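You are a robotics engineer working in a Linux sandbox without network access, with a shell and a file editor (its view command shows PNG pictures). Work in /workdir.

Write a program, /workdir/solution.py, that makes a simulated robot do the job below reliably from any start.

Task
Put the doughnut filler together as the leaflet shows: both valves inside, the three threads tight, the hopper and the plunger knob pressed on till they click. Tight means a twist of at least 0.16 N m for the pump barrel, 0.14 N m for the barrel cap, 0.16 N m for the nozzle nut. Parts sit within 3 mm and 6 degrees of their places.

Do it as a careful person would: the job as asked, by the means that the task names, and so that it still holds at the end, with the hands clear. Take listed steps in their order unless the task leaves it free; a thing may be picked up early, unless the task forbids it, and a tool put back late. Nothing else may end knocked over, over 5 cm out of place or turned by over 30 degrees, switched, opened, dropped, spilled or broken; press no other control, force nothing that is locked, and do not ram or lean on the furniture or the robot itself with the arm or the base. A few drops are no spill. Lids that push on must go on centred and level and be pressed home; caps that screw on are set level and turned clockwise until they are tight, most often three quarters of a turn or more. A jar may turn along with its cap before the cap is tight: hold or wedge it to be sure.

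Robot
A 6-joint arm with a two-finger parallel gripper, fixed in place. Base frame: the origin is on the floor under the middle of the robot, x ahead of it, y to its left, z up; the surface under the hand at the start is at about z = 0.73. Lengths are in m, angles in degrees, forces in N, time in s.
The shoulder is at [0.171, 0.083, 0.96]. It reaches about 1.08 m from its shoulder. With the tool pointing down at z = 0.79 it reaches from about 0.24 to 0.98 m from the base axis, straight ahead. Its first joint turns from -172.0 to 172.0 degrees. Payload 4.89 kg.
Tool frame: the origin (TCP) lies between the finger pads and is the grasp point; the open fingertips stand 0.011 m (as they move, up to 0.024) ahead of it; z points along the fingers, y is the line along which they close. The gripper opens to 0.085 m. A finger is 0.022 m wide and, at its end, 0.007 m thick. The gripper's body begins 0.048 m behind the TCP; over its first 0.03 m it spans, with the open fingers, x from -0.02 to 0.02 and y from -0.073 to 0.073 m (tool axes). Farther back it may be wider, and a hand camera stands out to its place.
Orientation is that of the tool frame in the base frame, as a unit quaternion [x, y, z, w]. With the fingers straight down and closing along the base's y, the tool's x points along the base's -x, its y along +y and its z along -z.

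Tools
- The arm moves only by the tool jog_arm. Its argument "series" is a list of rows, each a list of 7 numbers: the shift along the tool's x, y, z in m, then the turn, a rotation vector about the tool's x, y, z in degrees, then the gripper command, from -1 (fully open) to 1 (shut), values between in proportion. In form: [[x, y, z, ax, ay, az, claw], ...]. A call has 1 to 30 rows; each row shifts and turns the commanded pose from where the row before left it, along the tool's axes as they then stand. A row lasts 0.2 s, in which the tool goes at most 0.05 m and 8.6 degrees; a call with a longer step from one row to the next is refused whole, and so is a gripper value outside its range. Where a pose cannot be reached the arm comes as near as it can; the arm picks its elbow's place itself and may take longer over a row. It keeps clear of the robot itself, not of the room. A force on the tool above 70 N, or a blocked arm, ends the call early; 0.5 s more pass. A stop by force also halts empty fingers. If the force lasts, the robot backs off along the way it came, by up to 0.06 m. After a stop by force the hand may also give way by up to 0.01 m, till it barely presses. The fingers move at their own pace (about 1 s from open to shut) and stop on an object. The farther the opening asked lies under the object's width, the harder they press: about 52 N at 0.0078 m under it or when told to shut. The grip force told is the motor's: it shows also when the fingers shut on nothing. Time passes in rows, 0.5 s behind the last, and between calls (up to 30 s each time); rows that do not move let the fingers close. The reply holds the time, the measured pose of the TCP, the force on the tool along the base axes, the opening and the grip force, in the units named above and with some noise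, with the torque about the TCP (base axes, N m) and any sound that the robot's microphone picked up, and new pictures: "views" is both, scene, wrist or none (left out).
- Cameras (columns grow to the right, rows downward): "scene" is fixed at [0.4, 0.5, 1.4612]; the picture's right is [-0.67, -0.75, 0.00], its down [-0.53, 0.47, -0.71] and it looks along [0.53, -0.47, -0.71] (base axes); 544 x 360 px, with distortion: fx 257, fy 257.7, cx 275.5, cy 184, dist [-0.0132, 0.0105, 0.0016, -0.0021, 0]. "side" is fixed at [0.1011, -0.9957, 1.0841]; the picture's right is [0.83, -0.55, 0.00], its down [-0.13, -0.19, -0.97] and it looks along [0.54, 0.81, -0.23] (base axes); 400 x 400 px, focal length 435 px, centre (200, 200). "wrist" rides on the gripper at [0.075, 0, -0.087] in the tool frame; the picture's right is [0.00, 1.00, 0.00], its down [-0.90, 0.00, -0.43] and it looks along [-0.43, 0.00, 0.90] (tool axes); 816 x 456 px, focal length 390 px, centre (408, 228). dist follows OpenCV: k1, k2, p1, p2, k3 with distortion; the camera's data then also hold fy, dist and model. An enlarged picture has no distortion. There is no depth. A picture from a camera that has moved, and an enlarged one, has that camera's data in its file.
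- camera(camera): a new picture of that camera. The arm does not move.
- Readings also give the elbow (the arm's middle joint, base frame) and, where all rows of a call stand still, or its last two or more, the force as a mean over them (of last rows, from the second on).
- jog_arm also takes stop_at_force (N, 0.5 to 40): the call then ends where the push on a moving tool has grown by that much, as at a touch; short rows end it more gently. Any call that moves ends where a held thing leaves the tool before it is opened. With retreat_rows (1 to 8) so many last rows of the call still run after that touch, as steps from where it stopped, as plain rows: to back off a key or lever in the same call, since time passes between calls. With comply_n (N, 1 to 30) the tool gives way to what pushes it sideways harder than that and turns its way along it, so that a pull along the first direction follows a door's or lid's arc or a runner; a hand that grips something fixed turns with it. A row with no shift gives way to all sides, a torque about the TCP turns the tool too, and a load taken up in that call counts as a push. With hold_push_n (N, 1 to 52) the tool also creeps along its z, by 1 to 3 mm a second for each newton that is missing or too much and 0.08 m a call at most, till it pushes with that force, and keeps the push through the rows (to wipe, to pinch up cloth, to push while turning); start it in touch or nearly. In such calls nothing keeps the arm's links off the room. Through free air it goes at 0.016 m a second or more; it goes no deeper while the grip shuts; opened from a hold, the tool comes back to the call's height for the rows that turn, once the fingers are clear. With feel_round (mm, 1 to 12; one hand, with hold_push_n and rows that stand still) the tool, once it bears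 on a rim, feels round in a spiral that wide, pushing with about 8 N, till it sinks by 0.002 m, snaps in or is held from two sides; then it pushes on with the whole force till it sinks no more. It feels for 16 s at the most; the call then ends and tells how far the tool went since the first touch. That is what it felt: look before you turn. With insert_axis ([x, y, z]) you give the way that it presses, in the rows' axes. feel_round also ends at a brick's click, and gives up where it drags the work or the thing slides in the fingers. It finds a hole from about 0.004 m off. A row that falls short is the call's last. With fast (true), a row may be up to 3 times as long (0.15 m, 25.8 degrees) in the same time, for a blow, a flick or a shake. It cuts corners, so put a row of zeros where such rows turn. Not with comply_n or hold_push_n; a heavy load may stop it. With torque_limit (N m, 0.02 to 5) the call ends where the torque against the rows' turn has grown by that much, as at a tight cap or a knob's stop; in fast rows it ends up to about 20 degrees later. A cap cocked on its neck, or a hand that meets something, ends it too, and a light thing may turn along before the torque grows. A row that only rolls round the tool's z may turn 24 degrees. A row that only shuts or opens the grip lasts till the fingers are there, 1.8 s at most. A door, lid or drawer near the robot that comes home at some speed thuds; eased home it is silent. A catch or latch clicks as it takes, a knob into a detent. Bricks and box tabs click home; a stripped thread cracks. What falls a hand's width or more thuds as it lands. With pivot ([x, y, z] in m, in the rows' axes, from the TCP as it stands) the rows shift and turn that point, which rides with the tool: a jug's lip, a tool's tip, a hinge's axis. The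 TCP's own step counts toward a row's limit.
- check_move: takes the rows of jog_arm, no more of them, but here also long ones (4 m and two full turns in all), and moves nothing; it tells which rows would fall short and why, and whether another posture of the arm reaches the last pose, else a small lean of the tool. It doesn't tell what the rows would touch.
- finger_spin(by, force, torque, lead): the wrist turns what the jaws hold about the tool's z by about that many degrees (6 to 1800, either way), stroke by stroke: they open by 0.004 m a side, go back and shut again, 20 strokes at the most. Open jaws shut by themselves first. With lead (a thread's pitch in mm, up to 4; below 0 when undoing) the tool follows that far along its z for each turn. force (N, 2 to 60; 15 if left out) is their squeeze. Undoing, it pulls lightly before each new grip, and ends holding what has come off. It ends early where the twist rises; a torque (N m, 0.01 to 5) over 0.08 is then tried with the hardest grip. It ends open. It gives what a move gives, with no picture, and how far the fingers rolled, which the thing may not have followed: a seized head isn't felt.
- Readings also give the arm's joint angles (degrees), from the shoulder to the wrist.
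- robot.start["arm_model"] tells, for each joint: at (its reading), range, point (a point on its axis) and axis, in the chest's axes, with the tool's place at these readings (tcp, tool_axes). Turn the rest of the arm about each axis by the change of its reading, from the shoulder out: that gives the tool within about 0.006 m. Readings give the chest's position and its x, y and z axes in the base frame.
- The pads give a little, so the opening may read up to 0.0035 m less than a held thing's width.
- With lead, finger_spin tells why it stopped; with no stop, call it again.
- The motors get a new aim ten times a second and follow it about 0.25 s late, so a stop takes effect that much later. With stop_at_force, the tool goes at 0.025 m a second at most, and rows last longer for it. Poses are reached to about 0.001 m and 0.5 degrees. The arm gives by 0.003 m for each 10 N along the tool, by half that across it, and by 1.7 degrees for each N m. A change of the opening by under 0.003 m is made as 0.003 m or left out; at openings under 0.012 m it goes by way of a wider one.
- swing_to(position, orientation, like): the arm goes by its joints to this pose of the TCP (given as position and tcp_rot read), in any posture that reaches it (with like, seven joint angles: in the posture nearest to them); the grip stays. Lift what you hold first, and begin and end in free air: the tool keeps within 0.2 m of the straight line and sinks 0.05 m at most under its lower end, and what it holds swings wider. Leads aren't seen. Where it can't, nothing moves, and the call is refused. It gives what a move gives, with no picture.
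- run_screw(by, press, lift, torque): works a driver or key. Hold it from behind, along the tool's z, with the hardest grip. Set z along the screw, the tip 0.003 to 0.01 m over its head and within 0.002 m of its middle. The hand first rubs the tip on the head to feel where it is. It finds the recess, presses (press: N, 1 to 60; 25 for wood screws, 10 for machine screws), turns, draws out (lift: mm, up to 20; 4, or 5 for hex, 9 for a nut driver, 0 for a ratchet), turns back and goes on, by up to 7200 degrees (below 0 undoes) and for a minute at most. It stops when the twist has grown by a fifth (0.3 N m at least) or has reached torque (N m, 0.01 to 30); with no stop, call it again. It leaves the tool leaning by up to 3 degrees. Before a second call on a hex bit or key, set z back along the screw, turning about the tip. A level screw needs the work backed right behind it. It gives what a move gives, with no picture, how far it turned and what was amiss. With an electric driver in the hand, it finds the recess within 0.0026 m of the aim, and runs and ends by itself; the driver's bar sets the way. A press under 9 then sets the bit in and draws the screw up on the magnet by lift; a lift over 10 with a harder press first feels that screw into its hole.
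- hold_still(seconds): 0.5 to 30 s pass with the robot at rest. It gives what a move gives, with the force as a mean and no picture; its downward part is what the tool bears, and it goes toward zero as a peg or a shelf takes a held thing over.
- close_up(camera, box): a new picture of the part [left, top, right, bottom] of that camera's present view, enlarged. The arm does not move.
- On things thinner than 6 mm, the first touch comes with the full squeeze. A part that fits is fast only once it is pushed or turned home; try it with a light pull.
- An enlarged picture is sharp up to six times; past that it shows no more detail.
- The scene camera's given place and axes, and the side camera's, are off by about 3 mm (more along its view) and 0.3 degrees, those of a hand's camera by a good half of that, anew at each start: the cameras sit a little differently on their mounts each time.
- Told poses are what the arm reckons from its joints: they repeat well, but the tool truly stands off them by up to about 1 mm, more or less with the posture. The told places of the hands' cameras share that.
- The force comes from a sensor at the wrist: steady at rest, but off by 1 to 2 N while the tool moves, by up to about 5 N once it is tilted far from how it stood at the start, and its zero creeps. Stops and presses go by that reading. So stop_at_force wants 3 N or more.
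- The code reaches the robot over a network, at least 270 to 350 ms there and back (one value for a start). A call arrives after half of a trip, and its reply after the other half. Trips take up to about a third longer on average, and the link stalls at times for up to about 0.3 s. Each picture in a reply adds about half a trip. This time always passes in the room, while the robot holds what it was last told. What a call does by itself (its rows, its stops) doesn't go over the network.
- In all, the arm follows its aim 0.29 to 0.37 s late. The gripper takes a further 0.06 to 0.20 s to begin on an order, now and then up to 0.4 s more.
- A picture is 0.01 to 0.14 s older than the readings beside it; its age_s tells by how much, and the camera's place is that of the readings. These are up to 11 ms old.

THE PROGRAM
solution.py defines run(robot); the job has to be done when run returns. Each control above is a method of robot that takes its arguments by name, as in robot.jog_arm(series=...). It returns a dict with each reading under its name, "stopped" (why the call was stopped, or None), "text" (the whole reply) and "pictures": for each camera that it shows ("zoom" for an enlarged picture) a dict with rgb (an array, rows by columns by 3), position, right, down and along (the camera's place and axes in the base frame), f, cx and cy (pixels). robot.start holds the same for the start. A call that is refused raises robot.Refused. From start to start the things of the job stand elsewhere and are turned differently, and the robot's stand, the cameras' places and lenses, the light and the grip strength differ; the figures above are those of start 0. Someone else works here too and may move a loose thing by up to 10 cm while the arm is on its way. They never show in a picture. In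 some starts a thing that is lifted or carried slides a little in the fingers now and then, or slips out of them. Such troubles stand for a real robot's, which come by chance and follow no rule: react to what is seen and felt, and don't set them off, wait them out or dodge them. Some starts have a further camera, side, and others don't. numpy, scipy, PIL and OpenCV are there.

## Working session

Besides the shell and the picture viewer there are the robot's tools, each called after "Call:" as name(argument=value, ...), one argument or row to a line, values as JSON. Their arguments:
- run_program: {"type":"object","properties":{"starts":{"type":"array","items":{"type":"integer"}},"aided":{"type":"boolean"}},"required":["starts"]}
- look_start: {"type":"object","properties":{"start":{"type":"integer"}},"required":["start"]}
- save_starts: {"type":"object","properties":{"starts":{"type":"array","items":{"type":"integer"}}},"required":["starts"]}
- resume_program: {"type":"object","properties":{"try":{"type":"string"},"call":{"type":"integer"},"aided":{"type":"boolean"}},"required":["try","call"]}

Start 0 reads:
time: 0.0
position: [0.3806, -0.2055, 1.0213]
tcp_rot: [0.0, 1.0, -0.001, -0.001]
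force: [0.0, 0.0, 0.0]
ft_torque: [0.0, 0.0, 0.0]
opening: 0.0851
finger_force: 0.1
joint angles: [-53.2, -16.6, 0.0, 122.0, 105.4, 90.1, -53.2]
elbow: [-0.0069, 0.101, 1.367]
chest position: [0.0, -0.0002, 0.9601]
chest axes: [[1.0, 0.0004, 0.0], [-0.0004, 1.0, 0.0], [0.0, 0.0, 1.0]]
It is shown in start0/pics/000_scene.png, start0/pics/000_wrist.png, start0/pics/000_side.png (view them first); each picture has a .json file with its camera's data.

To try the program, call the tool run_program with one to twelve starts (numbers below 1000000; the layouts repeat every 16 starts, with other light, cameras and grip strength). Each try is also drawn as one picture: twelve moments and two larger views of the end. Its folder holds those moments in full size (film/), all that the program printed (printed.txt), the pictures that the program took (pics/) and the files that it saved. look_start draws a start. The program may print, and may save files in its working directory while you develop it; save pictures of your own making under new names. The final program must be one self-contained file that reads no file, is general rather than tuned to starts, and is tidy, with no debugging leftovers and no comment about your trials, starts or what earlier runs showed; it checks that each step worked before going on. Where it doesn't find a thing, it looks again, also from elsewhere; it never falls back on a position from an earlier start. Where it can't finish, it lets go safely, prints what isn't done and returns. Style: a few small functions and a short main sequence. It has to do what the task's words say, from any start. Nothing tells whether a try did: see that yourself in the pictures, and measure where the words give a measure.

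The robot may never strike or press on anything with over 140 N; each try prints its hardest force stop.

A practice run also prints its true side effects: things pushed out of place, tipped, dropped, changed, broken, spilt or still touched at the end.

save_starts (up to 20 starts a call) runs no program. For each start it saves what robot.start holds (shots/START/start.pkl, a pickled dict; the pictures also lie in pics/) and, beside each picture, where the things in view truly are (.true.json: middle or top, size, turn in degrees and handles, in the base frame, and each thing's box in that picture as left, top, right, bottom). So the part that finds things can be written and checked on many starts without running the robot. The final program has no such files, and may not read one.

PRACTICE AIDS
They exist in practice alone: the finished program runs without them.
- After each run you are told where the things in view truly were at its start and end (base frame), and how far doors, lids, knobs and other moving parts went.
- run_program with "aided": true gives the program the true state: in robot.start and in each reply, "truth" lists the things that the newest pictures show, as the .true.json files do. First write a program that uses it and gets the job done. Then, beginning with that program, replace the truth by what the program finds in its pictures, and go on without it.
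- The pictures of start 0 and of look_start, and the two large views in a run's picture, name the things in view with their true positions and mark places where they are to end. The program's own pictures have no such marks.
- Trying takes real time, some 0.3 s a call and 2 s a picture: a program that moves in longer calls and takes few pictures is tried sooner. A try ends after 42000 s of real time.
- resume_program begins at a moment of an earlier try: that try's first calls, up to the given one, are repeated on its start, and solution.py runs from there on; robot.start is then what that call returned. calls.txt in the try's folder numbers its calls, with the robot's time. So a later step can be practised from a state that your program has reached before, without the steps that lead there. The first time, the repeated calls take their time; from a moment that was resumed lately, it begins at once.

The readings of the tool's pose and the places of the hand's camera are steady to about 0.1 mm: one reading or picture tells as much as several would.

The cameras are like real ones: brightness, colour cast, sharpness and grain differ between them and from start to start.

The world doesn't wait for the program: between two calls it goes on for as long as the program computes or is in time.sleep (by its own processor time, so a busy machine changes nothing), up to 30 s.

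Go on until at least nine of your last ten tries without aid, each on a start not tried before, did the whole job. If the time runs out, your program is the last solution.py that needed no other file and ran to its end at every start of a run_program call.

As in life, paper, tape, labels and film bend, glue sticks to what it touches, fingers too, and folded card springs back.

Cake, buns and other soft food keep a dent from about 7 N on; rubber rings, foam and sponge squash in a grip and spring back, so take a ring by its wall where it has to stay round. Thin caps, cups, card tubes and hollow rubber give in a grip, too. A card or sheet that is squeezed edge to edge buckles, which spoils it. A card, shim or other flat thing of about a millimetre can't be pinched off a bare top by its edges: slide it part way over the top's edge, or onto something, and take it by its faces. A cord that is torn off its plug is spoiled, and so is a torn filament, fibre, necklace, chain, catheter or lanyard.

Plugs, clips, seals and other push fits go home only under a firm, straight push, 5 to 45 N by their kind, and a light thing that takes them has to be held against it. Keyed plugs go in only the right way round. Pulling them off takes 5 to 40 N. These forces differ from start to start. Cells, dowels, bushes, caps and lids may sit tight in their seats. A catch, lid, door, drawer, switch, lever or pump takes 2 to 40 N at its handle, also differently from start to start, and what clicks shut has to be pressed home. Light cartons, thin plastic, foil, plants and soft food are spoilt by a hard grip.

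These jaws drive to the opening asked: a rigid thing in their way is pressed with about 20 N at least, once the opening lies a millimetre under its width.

```bash
cd /workdir; ls -laR . | head -100; cat start0/pics/*.json; nproc; free -g; python3 -V; pip list 2>/dev/null
```

```text
.:
total 16
drwxr-xr-x  4 agent agent 4096 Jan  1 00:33 .
drwxr-xr-x 22 root  root  4096 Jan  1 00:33 ..
drwxr-xr-x  2 agent agent 4096 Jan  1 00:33 pics
drwxr-xr-x  3 agent agent 4096 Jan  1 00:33 start0

./pics:
total 8
drwxr-xr-x 2 agent agent 4096 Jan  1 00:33 .
drwxr-xr-x 4 agent agent 4096 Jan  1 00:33 ..

./start0:
total 12
drwxr-xr-x 3 agent agent 4096 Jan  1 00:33 .
drwxr-xr-x 4 agent agent 4096 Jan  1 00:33 ..
drwxr-xr-x 2 agent agent 4096 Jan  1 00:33 pics

./start0/pics:
total 980
drwxr-xr-x 2 agent agent   4096 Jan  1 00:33 .
drwxr-xr-x 3 agent agent   4096 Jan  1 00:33 ..
-rw-r--r-- 1 agent agent    271 Jan  1  1970 000_scene.json
-rw-r--r-- 1 agent agent 300037 Jan  1  1970 000_scene.png
-rw-r--r-- 1 agent agent    199 Jan  1  1970 000_side.json
-rw-r--r-- 1 agent agent 239340 Jan  1  1970 000_side.png
-rw-r--r-- 1 agent agent    198 Jan  1  1970 000_wrist.json
-rw-r--r-- 1 agent agent 437981 Jan  1  1970 000_wrist.png
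{"position": [0.4, 0.5, 1.4612], "right": [-0.6655, -0.7464, 0.0], "down": [-0.5292, 0.4719, -0.7052], "along": [0.5263, -0.4693, -0.709], "f": 257.0, "cx": 275.5, "cy": 184.0, "fy": 257.7, "dist": [-0.0132, 0.0105, 0.0016, -0.0021, 0], "model": "radial", "age_s": 0.118}{"position": [0.1011, -0.9957, 1.0841], "right": [0.8327, -0.5537, 0.0], "down": [-0.1295, -0.1948, -0.9723], "along": [0.5384, 0.8096, -0.2339], "f": 434.9, "cx": 200.0, "cy": 200.0, "age_s": 0.056}{"position": [0.3056, -0.2059, 1.1088], "right": [0.0009, 1.0, -0.0014], "down": [0.9037, -0.0002, 0.4281], "along": [0.4281, -0.0017, -0.9037], "f": 389.8, "cx": 408.0, "cy": 228.0, "age_s": 0.024}2
               total        used        free      shared  buff/cache   available
Mem:               3           0           3           0           0           3
Swap:              0           0           0
Python 3.13.15
```

View /workdir/start0/pics/000_scene.png

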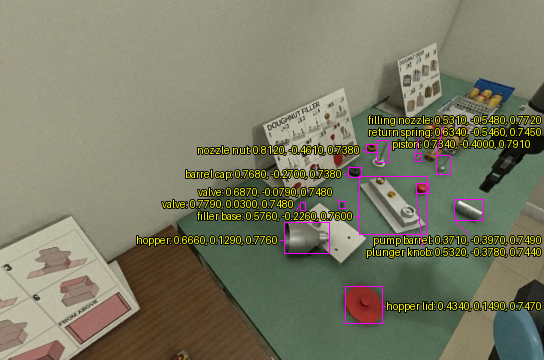

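View /workdir/start0/pics/000_wrist.png

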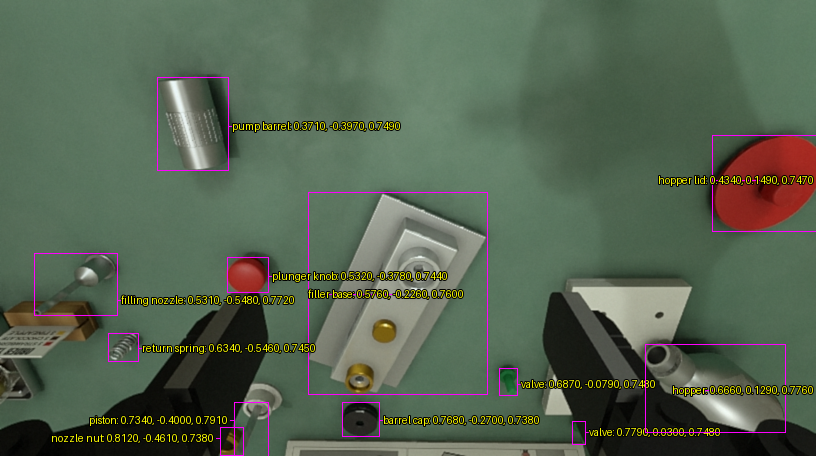

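View /workdir/start0/pics/000_side.png

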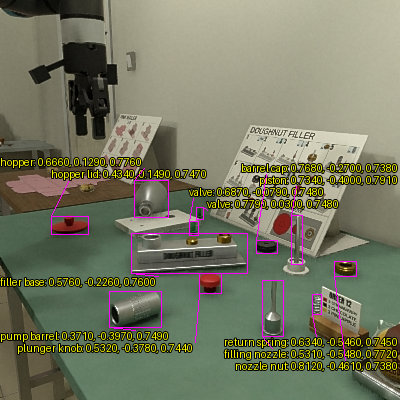

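Call:
save_starts(
  starts=[0,1,2,3,4,5,6,7,8,9,10,11,12,13,14,15],
)

```text
shots/0: start.pkl, pics/000_scene.true.json, pics/000_wrist.true.json, pics/000_side.true.json
shots/1: start.pkl, pics/000_scene.true.json, pics/000_wrist.true.json, pics/000_side.true.json
shots/2: start.pkl, pics/000_scene.true.json, pics/000_wrist.true.json, pics/000_side.true.json
shots/3: start.pkl, pics/000_scene.true.json, pics/000_wrist.true.json, pics/000_side.true.json
shots/4: start.pkl, pics/000_scene.true.json, pics/000_wrist.true.json, pics/000_side.true.json
shots/5: start.pkl, pics/000_scene.true.json, pics/000_wrist.true.json, pics/000_side.true.json
shots/6: start.pkl, pics/000_scene.true.json, pics/000_wrist.true.json, pics/000_side.true.json
shots/7: start.pkl, pics/000_scene.true.json, pics/000_wrist.true.json, pics/000_side.true.json
shots/8: start.pkl, pics/000_scene.true.json, pics/000_wrist.true.json, pics/000_side.true.json
shots/9: start.pkl, pics/000_scene.true.json, pics/000_wrist.true.json, pics/000_side.true.json
shots/10: start.pkl, pics/000_scene.true.json, pics/000_wrist.true.json, pics/000_side.true.json
shots/11: start.pkl, pics/000_scene.true.json, pics/000_wrist.true.json, pics/000_side.true.json
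shots/12: start.pkl, pics/000_scene.true.json, pics/000_wrist.true.json, pics/000_side.true.json
shots/13: start.pkl, pics/000_scene.true.json, pics/000_wrist.true.json, pics/000_side.true.json
shots/14: start.pkl, pics/000_scene.true.json, pics/000_wrist.true.json, pics/000_side.true.json
shots/15: start.pkl, pics/000_scene.true.json, pics/000_wrist.true.json, pics/000_side.true.json
```

```bash
cd /workdir; ls -R shots | head -40; ls pics | head; python3 -c "
import numpy, scipy, cv2, PIL; print(numpy.__version__, scipy.__version__, cv2.__version__, PIL.__version__)
import pkgutil; print([m.name for m in pkgutil.iter_modules() if 'site-packages' in str(m.module_finder)])"; which gcc g++ cc
```

```text
shots:
0
1
10
11
12
13
14
15
2
3
4
5
6
7
8
9

shots/0:
pics
start.pkl

shots/0/pics:
000_scene.json
000_scene.png
000_scene.true.json
000_side.json
000_side.png
000_side.true.json
000_wrist.json
000_wrist.png
000_wrist.true.json

shots/1:
pics
start.pkl

shots/1/pics:
000_scene.json
000_scene.png
2.3.5 1.16.1 4.12.0 12.3.0
['OpenGL', 'PIL', 'absl', 'etils', 'fsspec', 'glfw', 'importlib_resources', 'mujoco', 'numpy', 'scipy', 'typing_extensions', 'zipp']which: no gcc in (/usr/local/sbin:/usr/local/bin:/usr/sbin:/usr/bin:/sbin:/bin)
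which: no g++ in (/usr/local/sbin:/usr/local/bin:/usr/sbin:/usr/bin:/sbin:/bin)
which: no cc in (/usr/local/sbin:/usr/local/bin:/usr/sbin:/usr/bin:/sbin:/bin)
```

```bash
cd /workdir; cat shots/0/pics/000_scene.true.json; echo; cat shots/0/pics/000_wrist.true.json; echo; python3 -c "
import pickle
d=pickle.load(open('shots/0/start.pkl','rb'))
for k,v in d.items():
    if k=='pictures':
        for c,p in v.items(): print(c,{a:(b if a!='rgb' else b.shape) for a,b in p.items()})
    else: print(k,v)
"
```

```text
{"time_s": 0.0, "things": [{"name": "filler base", "centre": [0.576, -0.226, 0.76], "size": [0.24, 0.12, 0.061], "yaw": -24.0, "tilt": 0, "foot_top_z": [0.73, 0.791], "box": [359, 176, 426, 234]}, {"name": "valve", "centre": [0.779, 0.03, 0.748], "size": [0.022, 0.022, 0.036], "yaw": 116.0, "tilt": 0, "foot_top_z": [0.73, 0.766], "box": [300, 202, 305, 210]}, {"name": "valve", "centre": [0.687, -0.079, 0.748], "size": [0.022, 0.022, 0.036], "yaw": 26.0, "tilt": 0, "foot_top_z": [0.73, 0.766], "box": [339, 201, 345, 208]}, {"name": "piston", "centre": [0.734, -0.4, 0.791], "size": [0.026, 0.026, 0.115], "yaw": -105.0, "tilt": 0, "foot_top_z": [0.734, 0.849], "box": [377, 140, 388, 162]}, {"name": "return spring", "centre": [0.634, -0.546, 0.745], "size": [0.018, 0.018, 0.03], "yaw": -73.0, "tilt": 0, "foot_top_z": [0.73, 0.76], "box": [415, 153, 421, 161]}, {"name": "filling nozzle", "centre": [0.531, -0.548, 0.772], "size": [0.032, 0.032, 0.084], "yaw": -78.0, "tilt": 0, "foot_top_z": [0.73, 0.814], "box": [436, 155, 450, 174]}, {"name": "hopper lid", "centre": [0.434, 0.149, 0.747], "size": [0.098, 0.098, 0.034], "yaw": -16.0, "tilt": 0, "foot_top_z": [0.73, 0.764], "box": [345, 286, 382, 323]}, {"name": "pump barrel", "centre": [0.371, -0.397, 0.749], "size":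 [0.038, 0.038, 0.075], "yaw": -177.0, "tilt": 90, "foot_top_z": [0.73, 0.768], "box": [454, 199, 483, 220]}, {"name": "barrel cap", "centre": [0.768, -0.27, 0.738], "size": [0.048, 0.048, 0.016], "yaw": 102.0, "tilt": 0, "foot_top_z": [0.73, 0.746], "box": [348, 167, 361, 177]}, {"name": "plunger knob", "centre": [0.532, -0.378, 0.744], "size": [0.04, 0.04, 0.029], "yaw": 149.0, "tilt": 0, "foot_top_z": [0.73, 0.759], "box": [416, 183, 429, 193]}, {"name": "nozzle nut", "centre": [0.812, -0.461, 0.738], "size": [0.042, 0.042, 0.016], "yaw": -2.0, "tilt": 0, "foot_top_z": [0.73, 0.746], "box": [366, 144, 377, 152]}, {"name": "hopper", "centre": [0.666, 0.129, 0.776], "size": [0.094, 0.092, 0.131], "yaw": 142.0, "tilt": 82, "foot_top_z": [0.713, 0.838], "box": [284, 222, 329, 253]}]}
{"time_s": 0.0, "things": [{"name": "filler base", "centre": [0.576, -0.226, 0.76], "size": [0.24, 0.12, 0.061], "yaw": -24.0, "tilt": 0, "foot_top_z": [0.73, 0.791], "box": [308, 192, 487, 394]}, {"name": "valve", "centre": [0.779, 0.03, 0.748], "size": [0.022, 0.022, 0.036], "yaw": 116.0, "tilt": 0, "foot_top_z": [0.73, 0.766], "box": [572, 421, 585, 444]}, {"name": "valve", "centre": [0.687, -0.079, 0.748], "size": [0.022, 0.022, 0.036], "yaw": 26.0, "tilt": 0, "foot_top_z": [0.73, 0.766], "box": [499, 368, 517, 395]}, {"name": "piston", "centre": [0.734, -0.4, 0.791], "size": [0.026, 0.026, 0.115], "yaw": -105.0, "tilt": 0, "foot_top_z": [0.734, 0.849], "box": [234, 402, 268, 456]}, {"name": "return spring", "centre": [0.634, -0.546, 0.745], "size": [0.018, 0.018, 0.03], "yaw": -73.0, "tilt": 0, "foot_top_z": [0.73, 0.76], "box": [108, 333, 138, 361]}, {"name": "filling nozzle", "centre": [0.531, -0.548, 0.772], "size": [0.032, 0.032, 0.084], "yaw": -78.0, "tilt": 0, "foot_top_z": [0.73,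 0.814], "box": [34, 253, 117, 315]}, {"name": "hopper lid", "centre": [0.434, 0.149, 0.747], "size": [0.098, 0.098, 0.034], "yaw": -16.0, "tilt": 0, "foot_top_z": [0.73, 0.764], "box": [712, 135, 816, 231]}, {"name": "pump barrel", "centre": [0.371, -0.397, 0.749], "size": [0.038, 0.038, 0.075], "yaw": -177.0, "tilt": 90, "foot_top_z": [0.73, 0.768], "box": [157, 77, 228, 170]}, {"name": "barrel cap", "centre": [0.768, -0.27, 0.738], "size": [0.048, 0.048, 0.016], "yaw": 102.0, "tilt": 0, "foot_top_z": [0.73, 0.746], "box": [342, 402, 379, 436]}, {"name": "plunger knob", "centre": [0.532, -0.378, 0.744], "size": [0.04, 0.04, 0.029], "yaw": 149.0, "tilt": 0, "foot_top_z": [0.73, 0.759], "box": [227, 257, 268, 292]}, {"name": "nozzle nut", "centre": [0.812, -0.461, 0.738], "size": [0.042, 0.042, 0.016], "yaw": -2.0, "tilt": 0, "foot_top_z": [0.73, 0.746], "box": [220, 427, 243, 455]}, {"name": "hopper", "centre": [0.666, 0.129, 0.776], "size": [0.094, 0.092, 0.131], "yaw": 142.0, "tilt": 82, "foot_top_z": [0.713, 0.838], "box": [645, 344, 785, 432]}]}
stopped None
text time: 0.0
position: [0.3806, -0.2055, 1.0213]
tcp_rot: [0.0, 1.0, -0.001, -0.001]
force: [0.0, 0.0, 0.0]
ft_torque: [0.0, 0.0, 0.0]
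opening: 0.0851
finger_force: 0.1
joint angles: [-53.2, -16.6, 0.0, 122.0, 105.4, 90.1, -53.2]
elbow: [-0.0069, 0.101, 1.367]
chest position: [0.0, -0.0002, 0.9601]
chest axes: [[1.0, 0.0004, 0.0], [-0.0004, 1.0, 0.0], [0.0, 0.0, 1.0]]
time 0.0
position [0.3806, -0.2055, 1.0213]
tcp_rot [0.0, 1.0, -0.001, -0.001]
force [0.0, 0.0, 0.0]
ft_torque [0.0, 0.0, 0.0]
opening 0.0851
finger_force 0.1
joint angles [-53.2, -16.6, 0.0, 122.0, 105.4, 90.1, -53.2]
elbow [-0.0069, 0.101, 1.367]
chest position [0.0, -0.0002, 0.9601]
chest axes [[1.0, 0.0004, 0.0], [-0.0004, 1.0, 0.0], [0.0, 0.0, 1.0]]
scene {'position': array([0.4   , 0.5   , 1.4612]), 'right': array([-0.6655, -0.7464,  0.    ]), 'down': array([-0.5292,  0.4719, -0.7052]), 'along': array([ 0.5263, -0.4693, -0.709 ]), 'f': 257.0, 'cx': 275.5, 'cy': 184.0, 'fy': 257.7, 'dist': array([-0.0132,  0.0105,  0.0016, -0.0021,  0.    ]), 'model': 'radial', 'age_s': 0.118, 'rgb': (360, 544, 3)}
wrist {'position': array([ 0.3056, -0.2059,  1.1088]), 'right': array([ 9.0e-04,  1.0e+00, -1.4e-03]), 'down': array([ 9.037e-01, -2.000e-04,  4.281e-01]), 'along': array([ 0.4281, -0.0017, -0.9037]), 'f': 389.8, 'cx': 408.0, 'cy': 228.0, 'age_s': 0.024, 'rgb': (456, 816, 3)}
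side {'position': array([ 0.1011, -0.9957,  1.0841]), 'right': array([ 0.8327, -0.5537,  0.    ]), 'down': array([-0.1295, -0.1948, -0.9723]), 'along': array([ 0.5384,  0.8096, -0.2339]), 'f': 434.9, 'cx': 200.0, 'cy': 200.0, 'age_s': 0.056, 'rgb': (400, 400, 3)}
arm_model {'at': [-53.19, -16.58, 0.0, 121.98, 105.39, 90.14, -53.16], 'range': [[-170.0, 170.0], [-95.0, 112.0], [0.0, 0.0], [2.0, 164.0], [-66.0, 273.0], [-170.0, 170.0], [-175.0, 175.0]], 'point': [[0.06, 0.0, 0.0], [0.1705, 0.0827, 0.0], [0.1705, 0.0827, 0.0], [-0.0071, 0.1013, 0.4073], [0.2194, -0.2013, 0.3033], [0.321, -0.1252, 0.3033], [0.3808, -0.2054, 0.2033]], 'axis': [[0.0, 0.0, 1.0], [0.8006, 0.5992, 0.0], [0.0, 0.0, 0.0], [0.8006, 0.5992, 0.0], [-0.8006, -0.5992, 0.0], [-0.5992, 0.8006, 0.0], [-0.002, -0.0014, -1.0]], 'slides': [False, False, False, False, False, False, False], 'tcp': [0.3805, -0.2056, 0.0612], 'tool_axes': [[-1.0, 0.0006, 0.002], [0.0006, 1.0, -0.0014], [-0.002, -0.0014, -1.0]]}
```

View /workdir/shots/0/pics/000_wrist.png

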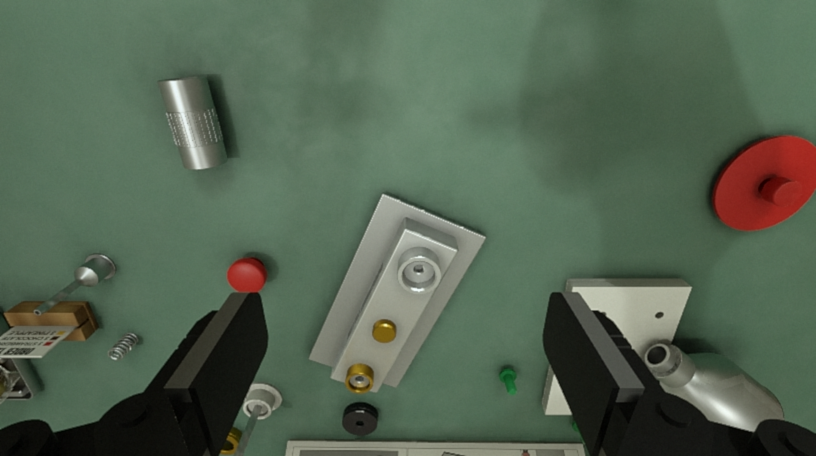

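```bash
cd /workdir; mkdir -p dev tmp; cat > dev/montage.py <<'E'
import sys,cv2,numpy as np
def montage(files,out,cols,scale=1.0,labels=None):
    ims=[cv2.imread(f) if isinstance(f,str) else f for f in files]
    ims=[cv2.resize(i,None,fx=scale,fy=scale,interpolation=cv2.INTER_AREA if scale<1 else cv2.INTER_CUBIC) for i in ims]
    h=max(i.shape[0] for i in ims);w=max(i.shape[1] for i in ims)
    rows=(len(ims)+cols-1)//cols
    M=np.zeros((rows*h,cols*w,3),np.uint8)
    for k,i in enumerate(ims):
        y,x=k//cols*h,k%cols*w
        M[y:y+i.shape[0],x:x+i.shape[1]]=i
        if labels: cv2.putText(M,str(labels[k]),(x+4,y+16),0,0.5,(0,255,255),1)
    cv2.imwrite(out,M)
if __name__=='__main__':
    montage(sys.argv[4:],sys.argv[1],int(sys.argv[2]),float(sys.argv[3]),[f.split('/')[-1][:-4] for f in sys.argv[4:]])
E
python3 - <<'E'
import sys; sys.path.insert(0,'dev')
from montage import *
montage([f'shots/{i}/pics/000_scene.png' for i in range(16)],'tmp/m_scene.png',4,0.9,range(16))
montage([f'shots/{i}/pics/000_wrist.png' for i in range(16)],'tmp/m_wrist.png',4,0.6,range(16))
import json,pickle
for i in range(16):
    d=pickle.load(open(f'shots/{i}/start.pkl','rb'))
    print(i,d['position'],d['tcp_rot'],d['chest position'],list(d['pictures']),d['pictures']['scene']['position'],d['pictures']['wrist']['f'],d['pictures']['wrist']['rgb'].shape, d['pictures']['wrist'].get('dist'))
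    T={}
    for c in d['pictures']:
        for t in json.load(open(f'shots/{i}/pics/000_{c}.true.json'))['things']:
            T[(t['name'],tuple(t['centre']))]=t
    for k,t in sorted(T.items()):
        if i<4: print('    ',t['name'],t['centre'],t['size'],t['yaw'],t['tilt'],t['foot_top_z'])
E
cat > solution.py <<'E'
import numpy as np
def run(robot):
    robot.close_up(camera='side', box=[200,110,380,290])
    robot.close_up(camera='scene', box=[250,80,370,190])
    robot.close_up(camera='side', box=[100,160,300,340])
    robot.close_up(camera='side', box=[220,200,380,350])
E
```

```text
0 [0.3806, -0.2055, 1.0213] [0.0, 1.0, -0.001, -0.001] [0.0, -0.0002, 0.9601] ['scene', 'wrist', 'side'] [0.4    0.5    1.4612] 389.8 (456, 816, 3) None
     barrel cap [0.768, -0.27, 0.738] [0.048, 0.048, 0.016] 102.0 0 [0.73, 0.746]
     filler base [0.576, -0.226, 0.76] [0.24, 0.12, 0.061] -24.0 0 [0.73, 0.791]
     filling nozzle [0.531, -0.548, 0.772] [0.032, 0.032, 0.084] -78.0 0 [0.73, 0.814]
     hopper [0.666, 0.129, 0.776] [0.094, 0.092, 0.131] 142.0 82 [0.713, 0.838]
     hopper lid [0.434, 0.149, 0.747] [0.098, 0.098, 0.034] -16.0 0 [0.73, 0.764]
     nozzle nut [0.812, -0.461, 0.738] [0.042, 0.042, 0.016] -2.0 0 [0.73, 0.746]
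     piston [0.734, -0.4, 0.791] [0.026, 0.026, 0.115] -105.0 0 [0.734, 0.849]
     plunger knob [0.532, -0.378, 0.744] [0.04, 0.04, 0.029] 149.0 0 [0.73, 0.759]
     pump barrel [0.371, -0.397, 0.749] [0.038, 0.038, 0.075] -177.0 90 [0.73, 0.768]
     return spring [0.634, -0.546, 0.745] [0.018, 0.018, 0.03] -73.0 0 [0.73, 0.76]
     valve [0.687, -0.079, 0.748] [0.022, 0.022, 0.036] 26.0 0 [0.73, 0.766]
     valve [0.779, 0.03, 0.748] [0.022, 0.022, 0.036] 116.0 0 [0.73, 0.766]
1 [0.3324, -0.3829, 0.9954] [0.0, 1.0, 0.0, 0.0] [0.0, 0.0001, 0.96] ['scene', 'wrist', 'side'] [0.4    0.5    1.3012] 389.8 (456, 816, 3) None
     barrel cap [0.569, -0.368, 0.738] [0.048, 0.048, 0.016] 145.0 0 [0.73, 0.746]
     filler base [0.589, -0.117, 0.76] [0.24, 0.12, 0.061] -6.0 0 [0.73, 0.791]
     filling nozzle [0.479, -0.391, 0.772] [0.032, 0.032, 0.084] 97.0 0 [0.73, 0.814]
     hopper [0.678, 0.148, 0.776] [0.094, 0.092, 0.131] -160.0 90 [0.73, 0.822]
     hopper lid [0.395, 0.131, 0.747] [0.098, 0.098, 0.034] -122.0 0 [0.73, 0.764]
     nozzle nut [0.501, -0.48, 0.738] [0.042, 0.042, 0.016] -124.0 0 [0.73, 0.746]
     order ticket [0.548, -0.618, 0.769] [0.07, 0.002, 0.062] -90.0 0 [0.738, 0.8]
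     piston [0.598, -0.506, 0.791] [0.026, 0.026, 0.115] -80.0 0 [0.734, 0.849]
     piston holder [0.598, -0.506, 0.741] [0.052, 0.052, 0.022] -80.0 0 [0.73, 0.752]
     plunger knob [0.627, -0.587, 0.744] [0.04, 0.04, 0.029] -139.0 0 [0.73, 0.759]
     pump barrel [0.491, -0.275, 0.749] [0.038, 0.038, 0.075] -53.0 90 [0.73, 0.768]
     return spring [0.382, -0.195, 0.745] [0.018, 0.018, 0.03] 36.0 0 [0.73, 0.76]
     ticket holder [0.548, -0.618, 0.742] [0.078, 0.04, 0.024] -90.0 0 [0.73, 0.754]
     valve [0.558, -0.23, 0.748] [0.022, 0.022, 0.036] -6.0 0 [0.73, 0.766]
     valve [0.62, 0.262, 0.748] [0.022, 0.022, 0.036] 168.0 0 [0.73, 0.766]
2 [0.2616, -0.4043, 1.0191] [0.0, 1.0, -0.001, 0.0] [0.0001, -0.0001, 0.96] ['scene', 'wrist', 'side'] [ 0.4    -0.65    1.4611] 389.8 (456, 816, 3) None
     barrel cap [0.452, -0.468, 0.738] [0.048, 0.048, 0.016] 174.0 0 [0.73, 0.746]
     filler base [0.579, -0.228, 0.76] [0.24, 0.12, 0.061] -90.0 0 [0.73, 0.791]
     filling nozzle [0.624, -0.549, 0.772] [0.032, 0.032, 0.084] 135.0 0 [0.73, 0.814]
     hopper [0.648, -0.006, 0.802] [0.094, 0.092, 0.131] -86.0 0 [0.737, 0.868]
     hopper lid [0.417, 0.131, 0.747] [0.098, 0.098, 0.034] -74.0 0 [0.73, 0.764]
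     nozzle nut [0.408, -0.337, 0.738] [0.042, 0.042, 0.016] 144.0 0 [0.73, 0.746]
     piston [0.603, -0.472, 0.791] [0.026, 0.026, 0.115] -114.0 0 [0.734, 0.849]
     piston holder [0.603, -0.472, 0.741] [0.052, 0.052, 0.022] -114.0 0 [0.73, 0.752]
     plunger knob [0.68, -0.344, 0.744] [0.04, 0.04, 0.029] -8.0 0 [0.73, 0.759]
     pump barrel [0.712, -0.604, 0.749] [0.038, 0.038, 0.075] 18.0 90 [0.73, 0.768]
     return spring [0.536, -0.427, 0.745] [0.018, 0.018, 0.03] -17.0 0 [0.73, 0.76]
     valve [0.349, -0.273, 0.748] [0.022, 0.022, 0.036] -141.0 0 [0.73, 0.766]
     valve [0.392, 0.01, 0.748] [0.022, 0.022, 0.036] 29.0 0 [0.73, 0.766]
3 [0.5976, 0.1433, 0.9967] [0.0, 1.0, 0.0, 0.0] [0.0001, 0.0002, 0.9599] ['scene', 'wrist', 'side'] [0.22   0.5    1.3012] 389.8 (456, 816, 3) None
     barrel cap [0.387, -0.039, 0.738] [0.048, 0.048, 0.016] 39.0 0 [0.73, 0.746]
     draining board [0.593, 0.136, 0.739] [0.13, 0.2, 0.018] -82.0 0 [0.73, 0.748]
     filler base [0.57, -0.112, 0.76] [0.24, 0.12, 0.061] -87.0 0 [0.73, 0.791]
     filling nozzle [0.783, -0.351, 0.772] [0.032, 0.032, 0.084] -167.0 0 [0.73, 0.814]
     hopper [0.636, 0.154, 0.802] [0.094, 0.092, 0.131] -82.0 0 [0.737, 0.868]
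     hopper lid [0.666, 0.305, 0.747] [0.098, 0.098, 0.034] -106.0 0 [0.73, 0.764]
     leaflet [0.855, -0.073, 0.863] [0.42, 0.193, 0.265] -88.0 0 [0.73, 0.995]
     nozzle nut [0.407, -0.213, 0.738] [0.042, 0.042, 0.016] -92.0 0 [0.73, 0.746]
     piston [0.641, -0.298, 0.791] [0.026, 0.026, 0.115] -107.0 0 [0.734, 0.849]
     plunger knob [0.687, -0.017, 0.744] [0.04, 0.04, 0.029] 180.0 0 [0.73, 0.759]
     pump barrel [0.508, -0.421, 0.749] [0.038, 0.038, 0.075] 149.0 90 [0.73, 0.768]
     return spring [0.535, -0.312, 0.745] [0.018, 0.018, 0.03] 46.0 0 [0.73, 0.76]
     valve [0.459, -0.108, 0.748] [0.022, 0.022, 0.036] 112.0 0 [0.73, 0.766]
     valve [0.53, 0.404, 0.748] [0.022, 0.022, 0.036] 141.0 0 [0.73, 0.766]
4 [0.2583, 0.3472, 1.055] [-0.001, 1.0, 0.0, -0.001] [-0.0, 0.0001, 0.9598] ['scene', 'wrist', 'side'] [ 0.05   -0.65    1.4612] 389.8 (456, 816, 3) None
5 [0.5796, -0.2507, 1.0809] [-0.001, 1.0, -0.001, -0.001] [-0.0001, 0.0001, 0.96] ['scene', 'wrist', 'side'] [0.4    0.5    1.4612] 389.8 (456, 816, 3) None
6 [0.5524, 0.0948, 1.0259] [0.0, 1.0, 0.0, 0.0] [0.0001, -0.0001, 0.9599] ['scene', 'wrist', 'side'] [0.4    0.5    1.3012] 389.8 (456, 816, 3) None
7 [0.2715, 0.3548, 1.0103] [-0.001, 1.0, 0.0, -0.001] [0.0001, -0.0001, 0.9601] ['scene', 'wrist', 'side'] [ 0.4    -0.65    1.3011] 389.8 (456, 816, 3) None
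8 [0.5935, 0.1815, 1.0186] [0.0, 1.0, 0.0, 0.0] [0.0001, -0.0003, 0.9599] ['scene', 'wrist', 'side'] [ 0.05   -0.5     1.4612] 389.8 (456, 816, 3) None
9 [0.4153, -0.4696, 1.0089] [-0.001, 1.0, 0.0, 0.0] [0.0001, -0.0, 0.96] ['scene', 'wrist', 'side'] [0.4    0.65   1.4612] 389.8 (456, 816, 3) None
10 [0.5557, 0.0751, 0.9966] [-0.001, 1.0, 0.001, -0.001] [-0.0, -0.0001, 0.96] ['scene', 'wrist', 'side'] [ 0.22   -0.5     1.3012] 389.8 (456, 816, 3) None
11 [0.4128, -0.4484, 1.0469] [-0.001, 1.0, 0.0, 0.0] [-0.0, -0.0001, 0.9599] ['scene', 'wrist', 'side'] [0.22   0.65   1.4611] 389.8 (456, 816, 3) None
12 [0.6287, -0.1058, 0.9935] [-0.001, 1.0, 0.0, 0.0] [0.0002, 0.0001, 0.9601] ['scene', 'wrist', 'side'] [0.22   0.5    1.4612] 389.8 (456, 816, 3) None
13 [0.4439, -0.0953, 1.0557] [0.0, 1.0, 0.0, 0.0] [-0.0, 0.0001, 0.9599] ['scene', 'wrist', 'side'] [0.4    0.65   1.4611] 389.8 (456, 816, 3) None
14 [0.5769, 0.024, 1.0155] [-0.001, 1.0, 0.0, 0.0] [0.0001, -0.0001, 0.9599] ['scene', 'wrist', 'side'] [0.22   0.5    1.3012] 389.8 (456, 816, 3) None
15 [0.5875, 0.0806, 1.0723] [0.002, 1.0, -0.001, 0.0] [0.0, 0.0001, 0.9601] ['scene', 'wrist', 'side'] [ 0.22   -0.65    1.4611] 389.8 (456, 816, 3) None
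```

Call:
run_program(
  starts=[0],
)

```text
start 0: the program ran to its end; ended at 2 s after 4 calls; force stops 0; side effects: none; picture: runs/002_start0/film.png
truly, at the start (base frame, m): filler base middle [0.576, -0.226, 0.76], turned -24.0 degrees; valve middle [0.779, 0.03, 0.748], turned 116.0 degrees; valve middle [0.687, -0.079, 0.748], turned 26.0 degrees; piston middle [0.734, -0.4, 0.791], turned -105.0 degrees; return spring middle [0.634, -0.546, 0.745], turned -73.0 degrees; filling nozzle middle [0.531, -0.548, 0.772], turned -78.0 degrees; hopper lid middle [0.434, 0.149, 0.747], turned -16.0 degrees; pump barrel middle [0.371, -0.397, 0.749], turned -177.0 degrees; barrel cap middle [0.768, -0.27, 0.738], turned 102.0 degrees; plunger knob middle [0.532, -0.378, 0.744], turned 149.0 degrees; nozzle nut middle [0.812, -0.461, 0.738], turned -2.0 degrees; hopper middle [0.666, 0.129, 0.776], turned 142.0 degrees
truly, at the end (base frame, m): filler base middle [0.576, -0.226, 0.76], turned -24.0 degrees; valve middle [0.779, 0.03, 0.748], turned 116.0 degrees; valve middle [0.687, -0.079, 0.748], turned 26.0 degrees; piston middle [0.734, -0.4, 0.791], turned -105.0 degrees; return spring middle [0.634, -0.546, 0.745], turned -73.0 degrees; filling nozzle middle [0.531, -0.548, 0.772], turned -78.0 degrees; hopper lid middle [0.434, 0.149, 0.747], turned -16.0 degrees; pump barrel middle [0.371, -0.397, 0.749], turned -177.0 degrees; barrel cap middle [0.768, -0.27, 0.738], turned 102.0 degrees; plunger knob middle [0.532, -0.378, 0.744], turned 149.0 degrees; nozzle nut middle [0.812, -0.461, 0.738], turned -2.0 degrees; hopper middle [0.666, 0.129, 0.776], turned 142.0 degrees
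```

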